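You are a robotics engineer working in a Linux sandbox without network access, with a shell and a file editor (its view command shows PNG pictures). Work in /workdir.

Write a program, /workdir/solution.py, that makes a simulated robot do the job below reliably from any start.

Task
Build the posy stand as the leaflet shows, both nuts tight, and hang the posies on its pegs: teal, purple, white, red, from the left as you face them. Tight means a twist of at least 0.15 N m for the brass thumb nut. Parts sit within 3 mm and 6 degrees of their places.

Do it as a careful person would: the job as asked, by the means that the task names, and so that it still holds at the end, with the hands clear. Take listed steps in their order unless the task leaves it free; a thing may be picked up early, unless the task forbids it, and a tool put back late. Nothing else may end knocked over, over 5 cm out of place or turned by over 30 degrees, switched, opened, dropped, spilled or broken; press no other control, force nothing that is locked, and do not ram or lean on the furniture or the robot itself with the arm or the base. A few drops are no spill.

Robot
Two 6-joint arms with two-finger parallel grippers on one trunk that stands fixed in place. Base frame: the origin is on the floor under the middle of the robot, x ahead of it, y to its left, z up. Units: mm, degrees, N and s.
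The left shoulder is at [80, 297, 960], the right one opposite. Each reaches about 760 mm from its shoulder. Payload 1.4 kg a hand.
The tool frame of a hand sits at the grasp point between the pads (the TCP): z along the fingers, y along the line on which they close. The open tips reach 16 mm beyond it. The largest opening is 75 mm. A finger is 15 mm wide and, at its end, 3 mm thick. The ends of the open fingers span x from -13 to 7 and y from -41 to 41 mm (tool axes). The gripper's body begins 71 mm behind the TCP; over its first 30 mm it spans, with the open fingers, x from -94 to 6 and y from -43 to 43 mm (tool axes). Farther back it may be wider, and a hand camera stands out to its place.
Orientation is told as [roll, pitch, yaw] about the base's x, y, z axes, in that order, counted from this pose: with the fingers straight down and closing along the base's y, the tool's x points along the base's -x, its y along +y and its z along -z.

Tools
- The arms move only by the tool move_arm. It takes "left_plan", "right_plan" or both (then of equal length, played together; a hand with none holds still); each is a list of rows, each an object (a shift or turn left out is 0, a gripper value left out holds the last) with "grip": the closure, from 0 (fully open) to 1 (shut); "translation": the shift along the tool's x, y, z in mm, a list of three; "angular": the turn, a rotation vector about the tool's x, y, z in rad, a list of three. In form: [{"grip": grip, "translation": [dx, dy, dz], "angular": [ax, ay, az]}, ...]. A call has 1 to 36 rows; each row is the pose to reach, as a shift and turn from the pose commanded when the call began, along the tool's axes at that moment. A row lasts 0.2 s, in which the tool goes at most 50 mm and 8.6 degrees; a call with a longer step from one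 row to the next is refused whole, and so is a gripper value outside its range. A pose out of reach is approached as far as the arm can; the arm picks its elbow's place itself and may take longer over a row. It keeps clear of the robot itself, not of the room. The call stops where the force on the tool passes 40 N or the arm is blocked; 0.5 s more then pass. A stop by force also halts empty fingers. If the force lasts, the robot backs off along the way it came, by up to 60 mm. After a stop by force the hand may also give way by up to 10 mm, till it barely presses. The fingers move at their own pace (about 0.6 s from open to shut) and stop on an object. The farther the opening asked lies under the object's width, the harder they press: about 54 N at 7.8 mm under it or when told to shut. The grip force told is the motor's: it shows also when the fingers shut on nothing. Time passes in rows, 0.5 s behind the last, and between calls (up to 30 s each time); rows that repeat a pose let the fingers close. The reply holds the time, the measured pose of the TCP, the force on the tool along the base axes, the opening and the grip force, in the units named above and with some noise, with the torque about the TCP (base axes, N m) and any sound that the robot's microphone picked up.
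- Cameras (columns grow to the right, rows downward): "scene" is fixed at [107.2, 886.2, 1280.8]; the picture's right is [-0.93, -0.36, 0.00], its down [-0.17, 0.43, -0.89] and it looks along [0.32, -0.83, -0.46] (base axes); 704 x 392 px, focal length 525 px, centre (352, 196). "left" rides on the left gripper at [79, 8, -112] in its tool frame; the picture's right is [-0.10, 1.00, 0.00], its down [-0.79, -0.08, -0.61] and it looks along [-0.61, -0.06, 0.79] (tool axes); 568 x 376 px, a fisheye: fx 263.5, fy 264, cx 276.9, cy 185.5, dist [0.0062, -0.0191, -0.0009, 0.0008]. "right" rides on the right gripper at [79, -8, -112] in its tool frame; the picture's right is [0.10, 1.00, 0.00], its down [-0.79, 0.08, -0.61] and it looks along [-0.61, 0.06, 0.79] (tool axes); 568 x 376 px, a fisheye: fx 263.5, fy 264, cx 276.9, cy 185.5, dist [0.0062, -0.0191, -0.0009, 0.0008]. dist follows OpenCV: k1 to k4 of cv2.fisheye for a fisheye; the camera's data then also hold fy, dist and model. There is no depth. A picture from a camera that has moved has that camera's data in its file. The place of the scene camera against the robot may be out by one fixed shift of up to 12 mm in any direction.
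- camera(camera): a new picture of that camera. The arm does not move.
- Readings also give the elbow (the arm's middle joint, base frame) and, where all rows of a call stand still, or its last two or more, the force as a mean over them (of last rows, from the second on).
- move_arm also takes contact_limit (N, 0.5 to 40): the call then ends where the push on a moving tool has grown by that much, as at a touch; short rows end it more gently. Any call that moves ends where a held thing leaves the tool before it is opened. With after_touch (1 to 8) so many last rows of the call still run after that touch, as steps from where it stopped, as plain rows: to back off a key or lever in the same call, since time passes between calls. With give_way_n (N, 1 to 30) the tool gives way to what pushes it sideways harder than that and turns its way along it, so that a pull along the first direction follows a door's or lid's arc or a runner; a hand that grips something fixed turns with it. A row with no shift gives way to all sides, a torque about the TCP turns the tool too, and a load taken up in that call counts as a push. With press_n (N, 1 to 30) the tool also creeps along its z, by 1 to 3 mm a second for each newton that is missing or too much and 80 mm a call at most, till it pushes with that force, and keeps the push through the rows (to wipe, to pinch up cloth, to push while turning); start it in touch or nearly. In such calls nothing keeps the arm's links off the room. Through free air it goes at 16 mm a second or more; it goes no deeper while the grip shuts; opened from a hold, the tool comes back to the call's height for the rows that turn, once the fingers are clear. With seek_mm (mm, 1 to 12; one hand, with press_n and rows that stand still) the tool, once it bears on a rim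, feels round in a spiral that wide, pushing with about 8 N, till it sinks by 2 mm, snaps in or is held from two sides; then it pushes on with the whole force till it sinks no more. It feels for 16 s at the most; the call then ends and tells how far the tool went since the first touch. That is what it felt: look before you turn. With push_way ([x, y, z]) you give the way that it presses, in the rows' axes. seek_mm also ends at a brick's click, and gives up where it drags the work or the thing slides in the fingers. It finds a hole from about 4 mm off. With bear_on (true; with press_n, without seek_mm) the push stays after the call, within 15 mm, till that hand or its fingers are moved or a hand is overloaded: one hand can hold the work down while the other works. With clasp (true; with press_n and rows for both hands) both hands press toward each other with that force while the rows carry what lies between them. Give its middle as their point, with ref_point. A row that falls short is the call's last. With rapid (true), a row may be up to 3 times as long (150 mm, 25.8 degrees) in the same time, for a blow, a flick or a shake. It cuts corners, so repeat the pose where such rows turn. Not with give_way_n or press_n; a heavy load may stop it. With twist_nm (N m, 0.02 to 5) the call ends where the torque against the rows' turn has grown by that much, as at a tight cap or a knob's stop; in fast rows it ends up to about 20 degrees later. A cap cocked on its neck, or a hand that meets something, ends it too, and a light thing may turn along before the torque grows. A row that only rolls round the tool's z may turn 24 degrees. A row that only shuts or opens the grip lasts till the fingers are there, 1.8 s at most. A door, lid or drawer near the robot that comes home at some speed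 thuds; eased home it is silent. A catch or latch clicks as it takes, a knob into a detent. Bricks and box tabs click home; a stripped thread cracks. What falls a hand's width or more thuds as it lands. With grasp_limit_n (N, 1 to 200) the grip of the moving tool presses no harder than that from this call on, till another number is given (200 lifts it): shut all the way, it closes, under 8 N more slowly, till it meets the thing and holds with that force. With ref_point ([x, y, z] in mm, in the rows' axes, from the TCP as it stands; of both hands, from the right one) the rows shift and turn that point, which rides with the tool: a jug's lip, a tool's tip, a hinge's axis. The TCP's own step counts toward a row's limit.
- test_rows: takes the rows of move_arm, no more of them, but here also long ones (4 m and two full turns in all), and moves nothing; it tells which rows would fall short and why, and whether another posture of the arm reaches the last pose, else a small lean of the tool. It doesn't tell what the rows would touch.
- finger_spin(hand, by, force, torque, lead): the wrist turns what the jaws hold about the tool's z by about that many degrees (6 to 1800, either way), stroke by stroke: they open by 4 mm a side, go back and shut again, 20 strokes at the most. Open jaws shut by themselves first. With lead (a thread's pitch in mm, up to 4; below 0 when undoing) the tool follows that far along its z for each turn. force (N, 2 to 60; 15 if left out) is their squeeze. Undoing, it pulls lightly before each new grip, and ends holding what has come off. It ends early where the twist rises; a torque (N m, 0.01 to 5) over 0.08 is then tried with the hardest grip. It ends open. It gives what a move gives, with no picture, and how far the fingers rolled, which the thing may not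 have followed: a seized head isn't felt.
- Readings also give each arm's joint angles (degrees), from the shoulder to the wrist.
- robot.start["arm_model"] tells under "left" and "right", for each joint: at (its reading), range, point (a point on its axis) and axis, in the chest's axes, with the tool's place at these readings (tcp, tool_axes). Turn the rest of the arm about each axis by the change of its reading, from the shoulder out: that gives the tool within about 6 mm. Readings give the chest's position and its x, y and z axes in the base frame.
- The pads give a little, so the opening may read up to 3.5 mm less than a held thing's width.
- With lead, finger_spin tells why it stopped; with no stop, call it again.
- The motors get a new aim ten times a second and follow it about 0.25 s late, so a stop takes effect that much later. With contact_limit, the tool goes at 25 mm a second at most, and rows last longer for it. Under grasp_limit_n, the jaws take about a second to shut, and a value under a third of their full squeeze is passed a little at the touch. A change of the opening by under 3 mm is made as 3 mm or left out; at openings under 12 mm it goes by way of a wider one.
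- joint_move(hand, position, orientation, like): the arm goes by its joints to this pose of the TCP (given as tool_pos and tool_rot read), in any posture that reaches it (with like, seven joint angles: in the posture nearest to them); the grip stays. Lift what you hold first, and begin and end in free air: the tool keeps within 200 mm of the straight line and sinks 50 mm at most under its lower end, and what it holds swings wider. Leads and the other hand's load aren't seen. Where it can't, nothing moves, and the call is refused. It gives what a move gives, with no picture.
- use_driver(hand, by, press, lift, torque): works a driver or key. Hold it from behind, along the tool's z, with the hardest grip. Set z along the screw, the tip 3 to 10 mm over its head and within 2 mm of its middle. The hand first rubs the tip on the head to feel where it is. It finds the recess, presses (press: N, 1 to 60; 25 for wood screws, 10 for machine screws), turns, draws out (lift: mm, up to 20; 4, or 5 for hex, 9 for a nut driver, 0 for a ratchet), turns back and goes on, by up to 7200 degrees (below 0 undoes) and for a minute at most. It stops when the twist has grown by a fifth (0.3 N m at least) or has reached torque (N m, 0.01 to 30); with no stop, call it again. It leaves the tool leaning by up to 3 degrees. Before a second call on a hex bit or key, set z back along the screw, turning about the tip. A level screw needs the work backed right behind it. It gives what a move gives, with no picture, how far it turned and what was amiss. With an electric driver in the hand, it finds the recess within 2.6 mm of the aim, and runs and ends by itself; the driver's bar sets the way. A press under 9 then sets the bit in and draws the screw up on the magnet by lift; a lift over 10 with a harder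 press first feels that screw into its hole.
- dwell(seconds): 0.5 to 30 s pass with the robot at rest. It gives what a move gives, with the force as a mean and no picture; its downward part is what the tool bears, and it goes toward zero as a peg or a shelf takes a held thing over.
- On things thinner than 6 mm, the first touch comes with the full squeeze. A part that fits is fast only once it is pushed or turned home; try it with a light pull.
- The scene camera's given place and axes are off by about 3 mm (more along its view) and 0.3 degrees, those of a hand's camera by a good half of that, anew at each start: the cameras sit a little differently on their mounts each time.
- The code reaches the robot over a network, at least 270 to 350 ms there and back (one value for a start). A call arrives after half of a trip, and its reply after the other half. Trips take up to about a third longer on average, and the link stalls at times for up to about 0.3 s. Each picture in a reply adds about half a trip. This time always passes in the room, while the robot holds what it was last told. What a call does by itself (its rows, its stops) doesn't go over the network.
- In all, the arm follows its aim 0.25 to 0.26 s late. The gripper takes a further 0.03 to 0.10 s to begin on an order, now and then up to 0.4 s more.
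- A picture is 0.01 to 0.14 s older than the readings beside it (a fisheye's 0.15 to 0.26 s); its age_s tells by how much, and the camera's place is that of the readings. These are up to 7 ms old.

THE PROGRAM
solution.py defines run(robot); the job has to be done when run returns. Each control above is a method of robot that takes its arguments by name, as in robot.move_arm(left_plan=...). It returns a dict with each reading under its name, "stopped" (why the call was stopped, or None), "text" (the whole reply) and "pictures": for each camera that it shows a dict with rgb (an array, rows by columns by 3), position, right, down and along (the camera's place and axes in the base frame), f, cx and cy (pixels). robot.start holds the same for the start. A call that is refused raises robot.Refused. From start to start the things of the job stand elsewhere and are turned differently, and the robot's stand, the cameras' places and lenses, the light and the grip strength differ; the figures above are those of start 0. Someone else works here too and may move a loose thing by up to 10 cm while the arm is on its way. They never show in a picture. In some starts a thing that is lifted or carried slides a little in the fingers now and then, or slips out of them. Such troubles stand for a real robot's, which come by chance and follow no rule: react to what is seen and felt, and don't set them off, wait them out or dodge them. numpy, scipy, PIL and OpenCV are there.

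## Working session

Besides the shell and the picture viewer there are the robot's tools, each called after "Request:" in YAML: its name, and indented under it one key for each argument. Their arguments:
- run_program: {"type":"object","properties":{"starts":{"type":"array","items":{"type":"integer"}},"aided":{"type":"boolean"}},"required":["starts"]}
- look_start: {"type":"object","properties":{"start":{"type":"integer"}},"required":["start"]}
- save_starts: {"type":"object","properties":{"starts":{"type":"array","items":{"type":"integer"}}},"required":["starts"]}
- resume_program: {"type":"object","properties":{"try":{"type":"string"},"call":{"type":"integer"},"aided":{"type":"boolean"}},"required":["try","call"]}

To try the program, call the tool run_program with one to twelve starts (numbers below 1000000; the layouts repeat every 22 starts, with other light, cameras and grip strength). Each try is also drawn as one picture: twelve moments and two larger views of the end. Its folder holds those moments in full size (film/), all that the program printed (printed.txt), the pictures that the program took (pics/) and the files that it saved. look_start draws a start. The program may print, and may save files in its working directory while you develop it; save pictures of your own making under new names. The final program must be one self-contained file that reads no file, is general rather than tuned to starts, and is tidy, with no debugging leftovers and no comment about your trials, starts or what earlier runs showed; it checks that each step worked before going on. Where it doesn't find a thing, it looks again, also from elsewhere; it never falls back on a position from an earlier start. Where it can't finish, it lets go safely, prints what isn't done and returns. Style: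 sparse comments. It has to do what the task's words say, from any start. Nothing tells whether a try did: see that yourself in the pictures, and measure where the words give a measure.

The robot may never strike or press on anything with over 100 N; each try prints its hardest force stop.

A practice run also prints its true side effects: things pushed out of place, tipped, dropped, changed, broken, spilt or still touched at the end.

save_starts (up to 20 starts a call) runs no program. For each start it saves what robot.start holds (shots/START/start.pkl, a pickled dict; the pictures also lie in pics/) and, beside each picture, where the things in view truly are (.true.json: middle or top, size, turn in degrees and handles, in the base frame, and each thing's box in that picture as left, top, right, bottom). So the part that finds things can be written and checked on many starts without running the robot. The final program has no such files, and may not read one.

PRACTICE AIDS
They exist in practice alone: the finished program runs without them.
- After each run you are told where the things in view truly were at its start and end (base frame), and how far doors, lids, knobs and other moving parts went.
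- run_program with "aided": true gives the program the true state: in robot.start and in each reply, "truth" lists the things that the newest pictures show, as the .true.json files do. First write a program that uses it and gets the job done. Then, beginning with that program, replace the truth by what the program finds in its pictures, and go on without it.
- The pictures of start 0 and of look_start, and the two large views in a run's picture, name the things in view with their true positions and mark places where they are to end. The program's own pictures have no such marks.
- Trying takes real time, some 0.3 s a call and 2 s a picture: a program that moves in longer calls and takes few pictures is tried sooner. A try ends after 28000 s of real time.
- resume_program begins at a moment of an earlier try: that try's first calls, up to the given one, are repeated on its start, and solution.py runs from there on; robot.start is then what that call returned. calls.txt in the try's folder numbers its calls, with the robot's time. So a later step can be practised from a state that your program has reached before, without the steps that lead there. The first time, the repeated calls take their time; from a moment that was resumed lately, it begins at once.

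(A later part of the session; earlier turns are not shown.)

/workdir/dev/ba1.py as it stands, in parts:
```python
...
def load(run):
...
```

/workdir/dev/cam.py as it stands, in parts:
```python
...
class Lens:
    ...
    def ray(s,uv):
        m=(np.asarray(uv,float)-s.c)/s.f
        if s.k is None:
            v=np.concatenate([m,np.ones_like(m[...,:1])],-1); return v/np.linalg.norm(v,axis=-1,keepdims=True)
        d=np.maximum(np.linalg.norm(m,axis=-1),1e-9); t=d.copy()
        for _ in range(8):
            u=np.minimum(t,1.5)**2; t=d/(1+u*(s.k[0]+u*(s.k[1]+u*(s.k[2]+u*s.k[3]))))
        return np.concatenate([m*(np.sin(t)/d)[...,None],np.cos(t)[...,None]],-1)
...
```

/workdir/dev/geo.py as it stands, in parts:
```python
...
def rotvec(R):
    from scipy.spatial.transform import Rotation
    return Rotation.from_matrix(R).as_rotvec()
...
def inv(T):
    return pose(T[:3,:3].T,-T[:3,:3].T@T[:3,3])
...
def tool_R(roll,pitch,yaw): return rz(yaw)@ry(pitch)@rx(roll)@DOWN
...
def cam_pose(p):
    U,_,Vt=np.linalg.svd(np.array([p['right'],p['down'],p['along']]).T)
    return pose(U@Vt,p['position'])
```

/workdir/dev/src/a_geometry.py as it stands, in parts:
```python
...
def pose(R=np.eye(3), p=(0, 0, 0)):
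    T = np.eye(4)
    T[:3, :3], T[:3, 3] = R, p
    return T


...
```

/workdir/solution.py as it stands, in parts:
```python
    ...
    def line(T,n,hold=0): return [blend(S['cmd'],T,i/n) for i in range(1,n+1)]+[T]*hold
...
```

View /workdir/view/a.png

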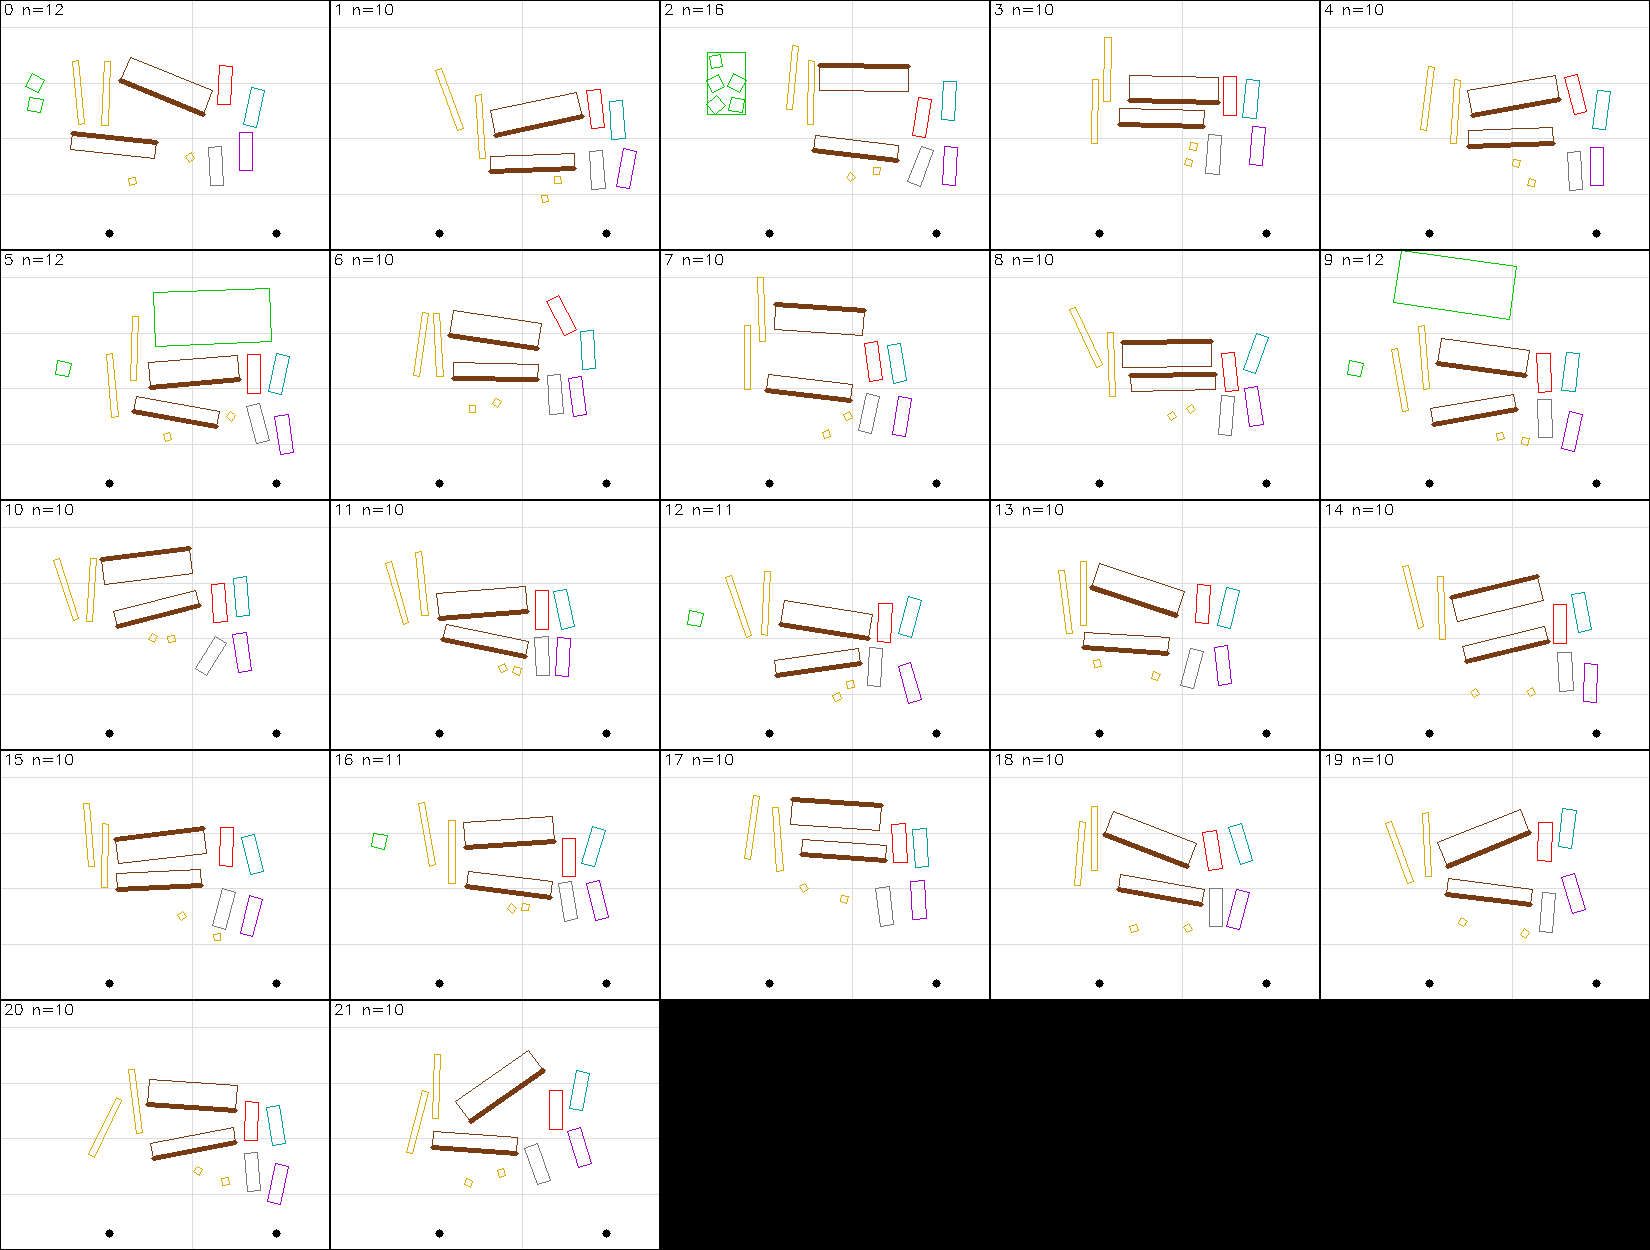

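```bash
cd /workdir; cat dev/kin3.py | head -50; python3 - <<'E'
import pickle,numpy as np
d=pickle.load(open('runs/007_start22/shots.pkl','rb'))['shots']
for i,s in enumerate(d): print(i,s['cam'],s['tag'],s['read'][s['cam']+'_gripper_width'],s['read'][s['cam']+'_tool_pos'],s['read'][s['cam']+'_tool_rot'])
d=pickle.load(open('runs/006_start1/shots.pkl','rb'))['shots']
print([ (i,s['cam'][0],[int(x) for x in s['read'][s['cam']+'_tool_pos']],[int(x) for x in s['read'][s['cam']+'_tool_rot']]) for i,s in enumerate(d) if s['cam']!='scene'][:40])
E
```

```text
from kin import *
def links(ch,s):
    T,p,a=ch.fk(s['q'],True); C=s['C']; out=[]; F=np.eye(4)
    for i in range(7):
        c=app(F,ch.pt[min(i,5)]); R=F[:3,:3]; Rc=C[:3,:3].T
        out.append(np.r_[np.c_[Rc@R,Rc@np.cross(R.T,C[:3,3]-c).T*np.pi/180],np.c_[np.zeros((3,3)),100*Rc@R*np.pi/180]])
        if i<6:
            Rj=rot(ch.ax[i]*(s['q'][i]-ch.at[i])); F=F@pose(Rj,ch.pt[i]-Rj@ch.pt[i])
    return out
q0=np.radians([30,20,100,40,90,0])
base=lambda s:np.c_[s['J'],np.eye(6)]; sd0=[3]*6+[1.5]*3+[.3]*3
0 left leaf 75.0 [315.4, 237.2, 1003.0] [0.0, 0.0, -0.2]
1 left leaf 75.0 [315.4, 237.2, 1003.0] [0.0, 0.0, -0.2]
2 left leaf 75.0 [315.4, 237.2, 1003.0] [0.0, 0.0, -0.2]
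3 left shut 0.0 [420.4, 242.3, 898.6] [0.1, -0.1, -0.2]
4 left 22 22.0 [420.4, 242.3, 898.6] [0.1, -0.1, -0.3]Traceback (most recent call last):
  File "<stdin>", line 3, in <module>
KeyError: 'scene_gripper_width'
```

```bash
cd /workdir; cat dev/kin.py | head -40; python3 - <<'E'
import pickle,numpy as np,cv2
d=pickle.load(open('runs/007_start22/shots.pkl','rb'))['shots']
print([(i,s['cam'],s['tag']) for i,s in enumerate(d)])
e=pickle.load(open('runs/006_start1/shots.pkl','rb'))['shots']
print([ (i,s['cam'][0],[int(x) for x in s['read'][s['cam']+'_tool_pos']],[int(x) for x in s['read'][s['cam']+'_tool_rot']]) for i,s in enumerate(e) if s['cam']!='scene'][:38:2])
ims=[]
for s in (d[0],d[4],d[3]):
    im=(255*(s['rgb'][:,:,::-1]/255.)**0.6).astype(np.uint8)[110:,90:490]
    im=cv2.resize(im,None,fx=2.5,fy=2.5,interpolation=cv2.INTER_CUBIC)
    for x in range(100,490,20): cv2.putText(im,str(x),(int((x-90+.5)*2.5)-12,12),0,0.4,(0,0,255)); cv2.line(im,(int((x-90+.5)*2.5),14),(int((x-90+.5)*2.5),22),(0,0,255))
    for y in range(120,376,20): cv2.putText(im,str(y),(0,int((y-110+.5)*2.5)+4),0,0.4,(0,0,255)); cv2.line(im,(26,int((y-110+.5)*2.5)),(36,int((y-110+.5)*2.5)),(0,0,255))
    ims.append(im)
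cv2.imwrite('view/a.png',np.vstack([np.hstack(ims[:2]),np.hstack([ims[2],0*ims[2]])]))
E
```

```text
from fit1 import *
import pickle,sys
np.set_printoptions(precision=2,suppress=True,linewidth=190)
def jac(ch,q,C):
    T,p,a=ch.fk(q,True); R=C[:3,:3].T
    return np.r_[R@np.cross(a,C[:3,3]-p).T,100*R@a.T]*np.pi/180
def grav(ch,q):
    T,p,a=ch.fk(q,True)
    coms=[(1,(p[1]+p[2])/2,1.4),(2,(p[2]+p[3])/2,1.0),(3,(p[3]+p[4])/2,0.45),(4,p[5],0.4),(5,app(T,[-40,0,-90]),0.7)]
    return np.array([sum(np.cross((c-p[j])/1000,[0,0,-9.81*m])@a[j] for l,c,m in coms if l>=j) for j in range(6)])
def data(run,h):
    D=pickle.load(open(f'/workdir/dev/cal_{run}.pkl','rb')); ch=Chain(D['start']['arm_model'][h]); out=[]; prev=q6(D['start'][h+'_joint angles'])
    for s in D['shots']:
        if s['cam']!=h: continue
        q=q6(s['read'][h+'_joint angles']); C=cam_pose(s)
        out.append(dict(q=q,J=jac(ch,q,C),e=logd(inv(C)@s['C']),H=s['H'],g=grav(ch,q),dq=q-prev,C=C,n=s['inl'][1])); prev=q
    return out,ch
def solve(d,feat,sd,floor=(0.3,0.1)):
    W=[np.linalg.inv(4*np.linalg.inv(s['H']+1e-6*np.eye(6))+np.diag([floor[0]]*3+[floor[1]]*3)**2) for s in d]
    A=[feat(s) for s in d]; w=np.ones(len(d))
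    for _ in range(5):
        H=sum(k*a.T@m@a for k,a,m in zip(w,A,W))+np.diag(1/np.array(sd)**2.); x=np.linalg.solve(H,sum(k*a.T@m@s['e'] for k,a,m,s in zip(w,A,W,d)))
        r=np.array([s['e']-a@x for s,a in zip(d,A)]); chi=np.array([e@m@e for e,m in zip(r,W)]); w=1/(1+chi/(4*np.median(chi)))
    return x,r,chi
if __name__=='__main__':
  for run in ('006_start1','006_start4','006_start9','006_start19'):
    for h in ('left','right'):
        d,ch=data(run,h)
        print(run,h,'raw',np.sqrt(np.mean([s['e']**2 for s in d],0))*[1,1,1,.573,.573,.573])
        for name,feat,sd in [('off',lambda s:np.c_[s['J'],np.eye(6)],[3]*6+[1.5]*3+[.3]*3),
                         ('off+g',lambda s:np.c_[s['J'],np.eye(6),(s['J']*s['g'])[:,1:]],[3]*6+[1.5]*3+[.3]*3+[1]*5),
                         ('off+g+b',lambda s:np.c_[s['J'],np.eye(6),(s['J']*s['g'])[:,1:],s['J']*np.sign(s['dq']),(s['J']*np.tanh(s['g']/0.05))[:,1:]],[3]*6+[1.5]*3+[.3]*3+[1]*16)]:
            x,r,chi=solve(d,feat,sd)
            print('   ',name,'res',1.48*np.median(np.abs(r),0)*[1,1,1,.573,.573,.573],'chi',round(np.median(chi),1),x)
[(0, 'left', 'leaf'), (1, 'left', 'leaf'), (2, 'left', 'leaf'), (3, 'left', 'shut'), (4, 'left', '22'), (5, 'scene', '')]
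[(1, 'l', [336, -6, 859], [-6, -31, 55]), (3, 'l', [346, 29, 867], [34, -32, -93]), (5, 'l', [310, 207, 960], [0, -23, -26]), (7, 'l', [411, 157, 956], [7, 4, -54]), (9, 'l', [367, 85, 859], [-7, -44, -62]), (11, 'l', [478, -19, 848], [0, -41, -84]), (13, 'l', [378, -33, 937], [-17, -16, 30]), (15, 'l', [331, 191, 993], [10, 0, -62]), (17, 'l', [358, 25, 859], [-15, -16, 65]), (19, 'l', [441, 133, 877], [0, 12, 89]), (21, 'l', [369, 53, 915], [0, -27, 23]), (23, 'l', [314, 53, 923], [-3, 7, -61]), (25, 'l', [482, 147, 989], [0, -19, -48]), (27, 'l', [447, 94, 866], [0, -26, -35]), (29, 'l', [428, 74, 837], [0, 3, 45]), (31, 'l', [339, 156, 899], [-24, -4, -59]), (33, 'l', [338, 113, 894], [17, 16, -64]), (35, 'l', [398, 120, 880], [-2, -24, -60]), (37, 'r', [465, -194, 875], [0, -34, 15])]
```

View /workdir/view/a.png

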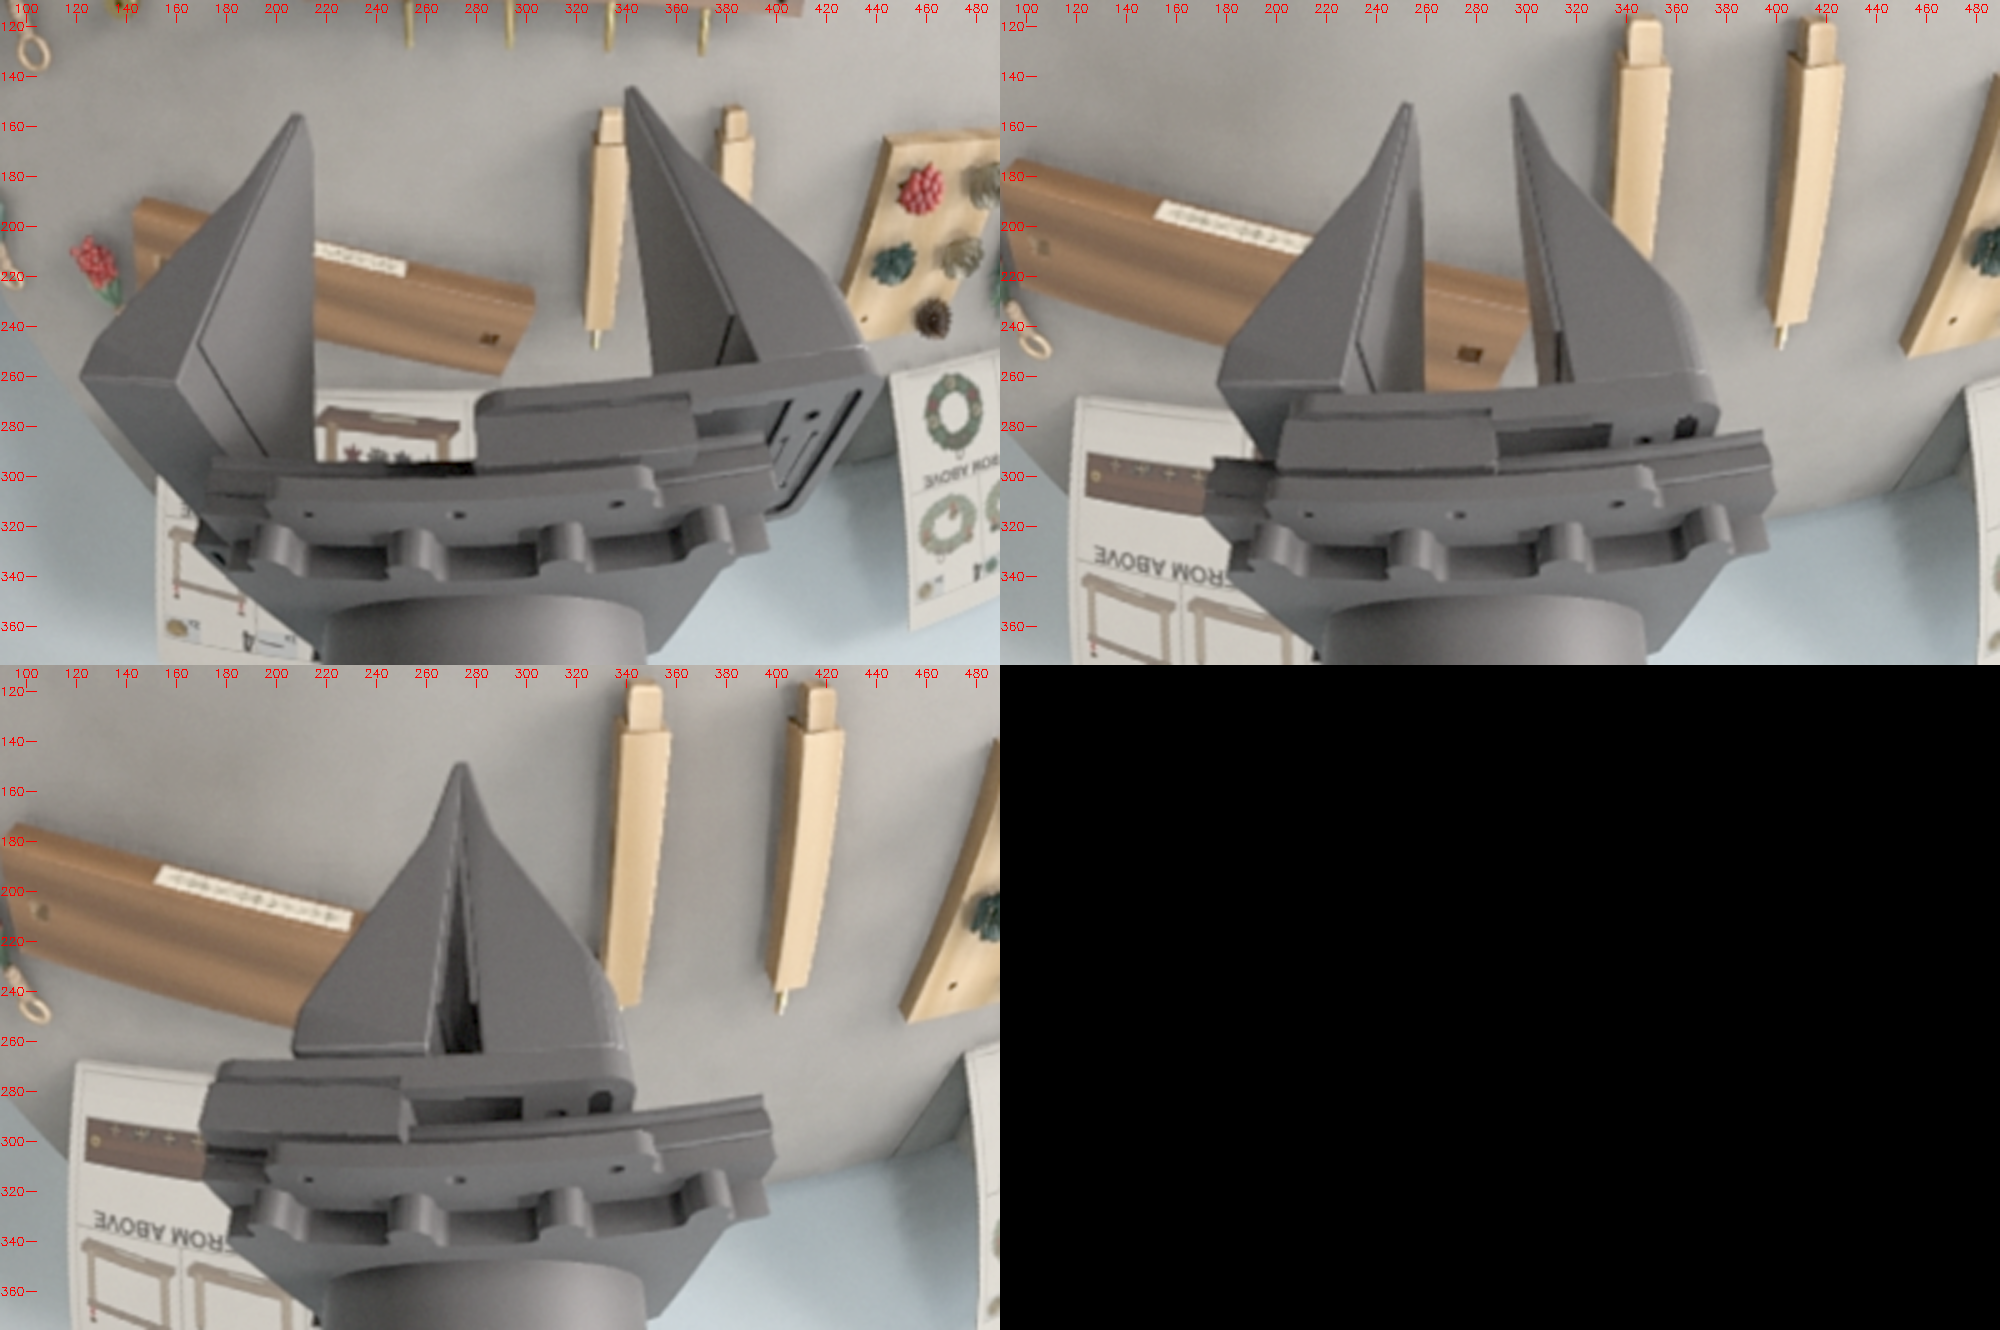

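```bash
cd /workdir/dev; python3 - <<'E'
from cam import *
np.set_printoptions(precision=1,suppress=True)
import pickle
D=pickle.load(open('../runs/007_start22/shots.pkl','rb')); s=D['shots'][0]; L=Lens(s)
T=pose(tool_R(*s['read']['left_tool_rot']),s['read']['left_tool_pos']); M=inv(T)@cam_pose(s); print(np.round(M,3))
def tri(a,b,g):
    ra=M[:3,:3]@L.ray(a); rb=M[:3,:3]@L.ray(b); t=np.linalg.lstsq(np.c_[ra,-rb],[0,g*37.5,0],rcond=None)[0]
    return M[:3,3]+rb*t[1], np.linalg.norm(ra*t[0]-rb*t[1]-[0,g*37.5,0]).round(1)
for n,a,b,g in [('tipL',(208,155.5),(272.5,149),-1),('kneeL',(186,186),(260,177),-1),('upL',(127,245),(210,247),-1),('rootL',(121,261),(207,264),-1),('inL',(160,262),(260,264),-1),
  ('tipR',(341,144),(275,149),1),('kneeR',(362,173),(286,176),1),('shR',(416,216),(326,222),1),('rootR',(437,247),(339,261),1),('root2R',(442,262),(343,277),1),('rack',(280,268),(177,270),1)]:
    print(n,*tri(a,b,g))
for uv in [(213,165),(215,175),(215,230),(215,293)]:
    r=M[:3,:3]@L.ray(uv); print(uv,M[:3,3]+r*(-37.5-M[1,3])/r[1])
for uv in [(340,165),(343,200),(350,260)]:
    r=M[:3,:3]@L.ray(uv); print(uv,M[:3,3]+r*(37.5-M[1,3])/r[1])
for k in (0,1,2,3,7):
    S=pickle.load(open(f'../shots/{k}/start.pkl','rb'))
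    for h in('left','right'):
        p=S['pictures'][h]; T=pose(tool_R(*S[h+'_tool_rot']),S[h+'_tool_pos']); M=inv(T)@cam_pose(p); print(k,h,M[:3,3],np.degrees(rotvec(M[:3,:3])),p['f'],p['cx'],p['cy'],p['rgb'].shape,p['dist'].round(3).tolist())
E
cd ..; python3 - <<'E'
import pickle,numpy as np,cv2
ims=[]
for k in (0,3,12):
    S=pickle.load(open(f'shots/{k}/start.pkl','rb'))
    ims.append(np.hstack([S['pictures'][h]['rgb'][:,:,::-1] for h in('left','right')]))
cv2.imwrite('view/a.png',np.vstack(ims))
E
```

```text
[[  -0.1   -0.8   -0.6   78.5]
 [   1.    -0.1   -0.1    7.9]
 [  -0.    -0.6    0.8 -112.3]
 [   0.     0.     0.     1. ]]
tipL [ 6.1 -1.5 15.5] 0.1
kneeL [  7.5  -6.9 -12.2] 1.3
upL [  7.3 -23.5 -53. ] 0.9
rootL [  7.3 -23.2 -60.6] 0.3
inL [  6.7  -4.7 -60.8] 1.0
tipR [ 5.3 -0.2 16.7] 0.0
kneeR [ 4.5  5.2 -9. ] 1.4
shR [  6.4  19.6 -43.3] 1.4
rootR [  5.8  21.6 -61.4] 0.1
root2R [  3.8  22.3 -66.6] 0.4
rack [  4.6 -35.7 -61.5] 0.1
(213, 165) [ -0.6 -37.5  15.3]
(215, 175) [ -6.9 -37.5  14. ]
(215, 230) [-26.1 -37.5 -12.7]
(215, 293) [-43.5 -37.5 -43.6]
(340, 165) [-9.7 37.5 17.9]
(343, 200) [-25.8  37.5   4.4]
(350, 260) [-44.7  37.5 -26.1]
0 left [  78.8    8.2 -112.2] [-28.5 -31.5  91.7] 263.5 276.9 185.5 (376, 568, 3) [0.006, -0.019, -0.001, 0.001]
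0 right [  78.2   -7.  -111.9] [-30.6 -27.9  81. ] 263.5 276.9 185.5 (376, 568, 3) [0.006, -0.019, -0.001, 0.001]
1 left [  79.5    7.8 -112.4] [-28.4 -31.4  91.7] 263.5 276.9 185.5 (376, 568, 3) [0.006, -0.019, -0.001, 0.001]
1 right [  79.7   -7.6 -111.9] [-30.6 -27.8  81. ] 263.5 276.9 185.5 (376, 568, 3) [0.006, -0.019, -0.001, 0.001]
2 left [  78.7    8.6 -112.3] [-28.5 -31.4  91.7] 263.5 276.9 185.5 (376, 568, 3) [0.006, -0.019, -0.001, 0.001]
2 right [  78.3   -6.7 -112. ] [-30.6 -27.7  81. ] 263.5 276.9 185.5 (376, 568, 3) [0.006, -0.019, -0.001, 0.001]
3 left [  79.2    7.6 -112.2] [-28.4 -31.5  91.7] 263.5 276.9 185.5 (376, 568, 3) [0.006, -0.019, -0.001, 0.001]
3 right [  79.7   -7.3 -111.9] [-30.5 -27.8  81. ] 263.5 276.9 185.5 (376, 568, 3) [0.006, -0.019, -0.001, 0.001]
7 left [  79.1    7.  -112.3] [-28.4 -31.5  91.7] 263.5 276.9 185.5 (376, 568, 3) [0.006, -0.019, -0.001, 0.001]
7 right [  79.6   -8.8 -111.9] [-30.5 -27.8  81.1] 263.5 276.9 185.5 (376, 568, 3) [0.006, -0.019, -0.001, 0.001]
```

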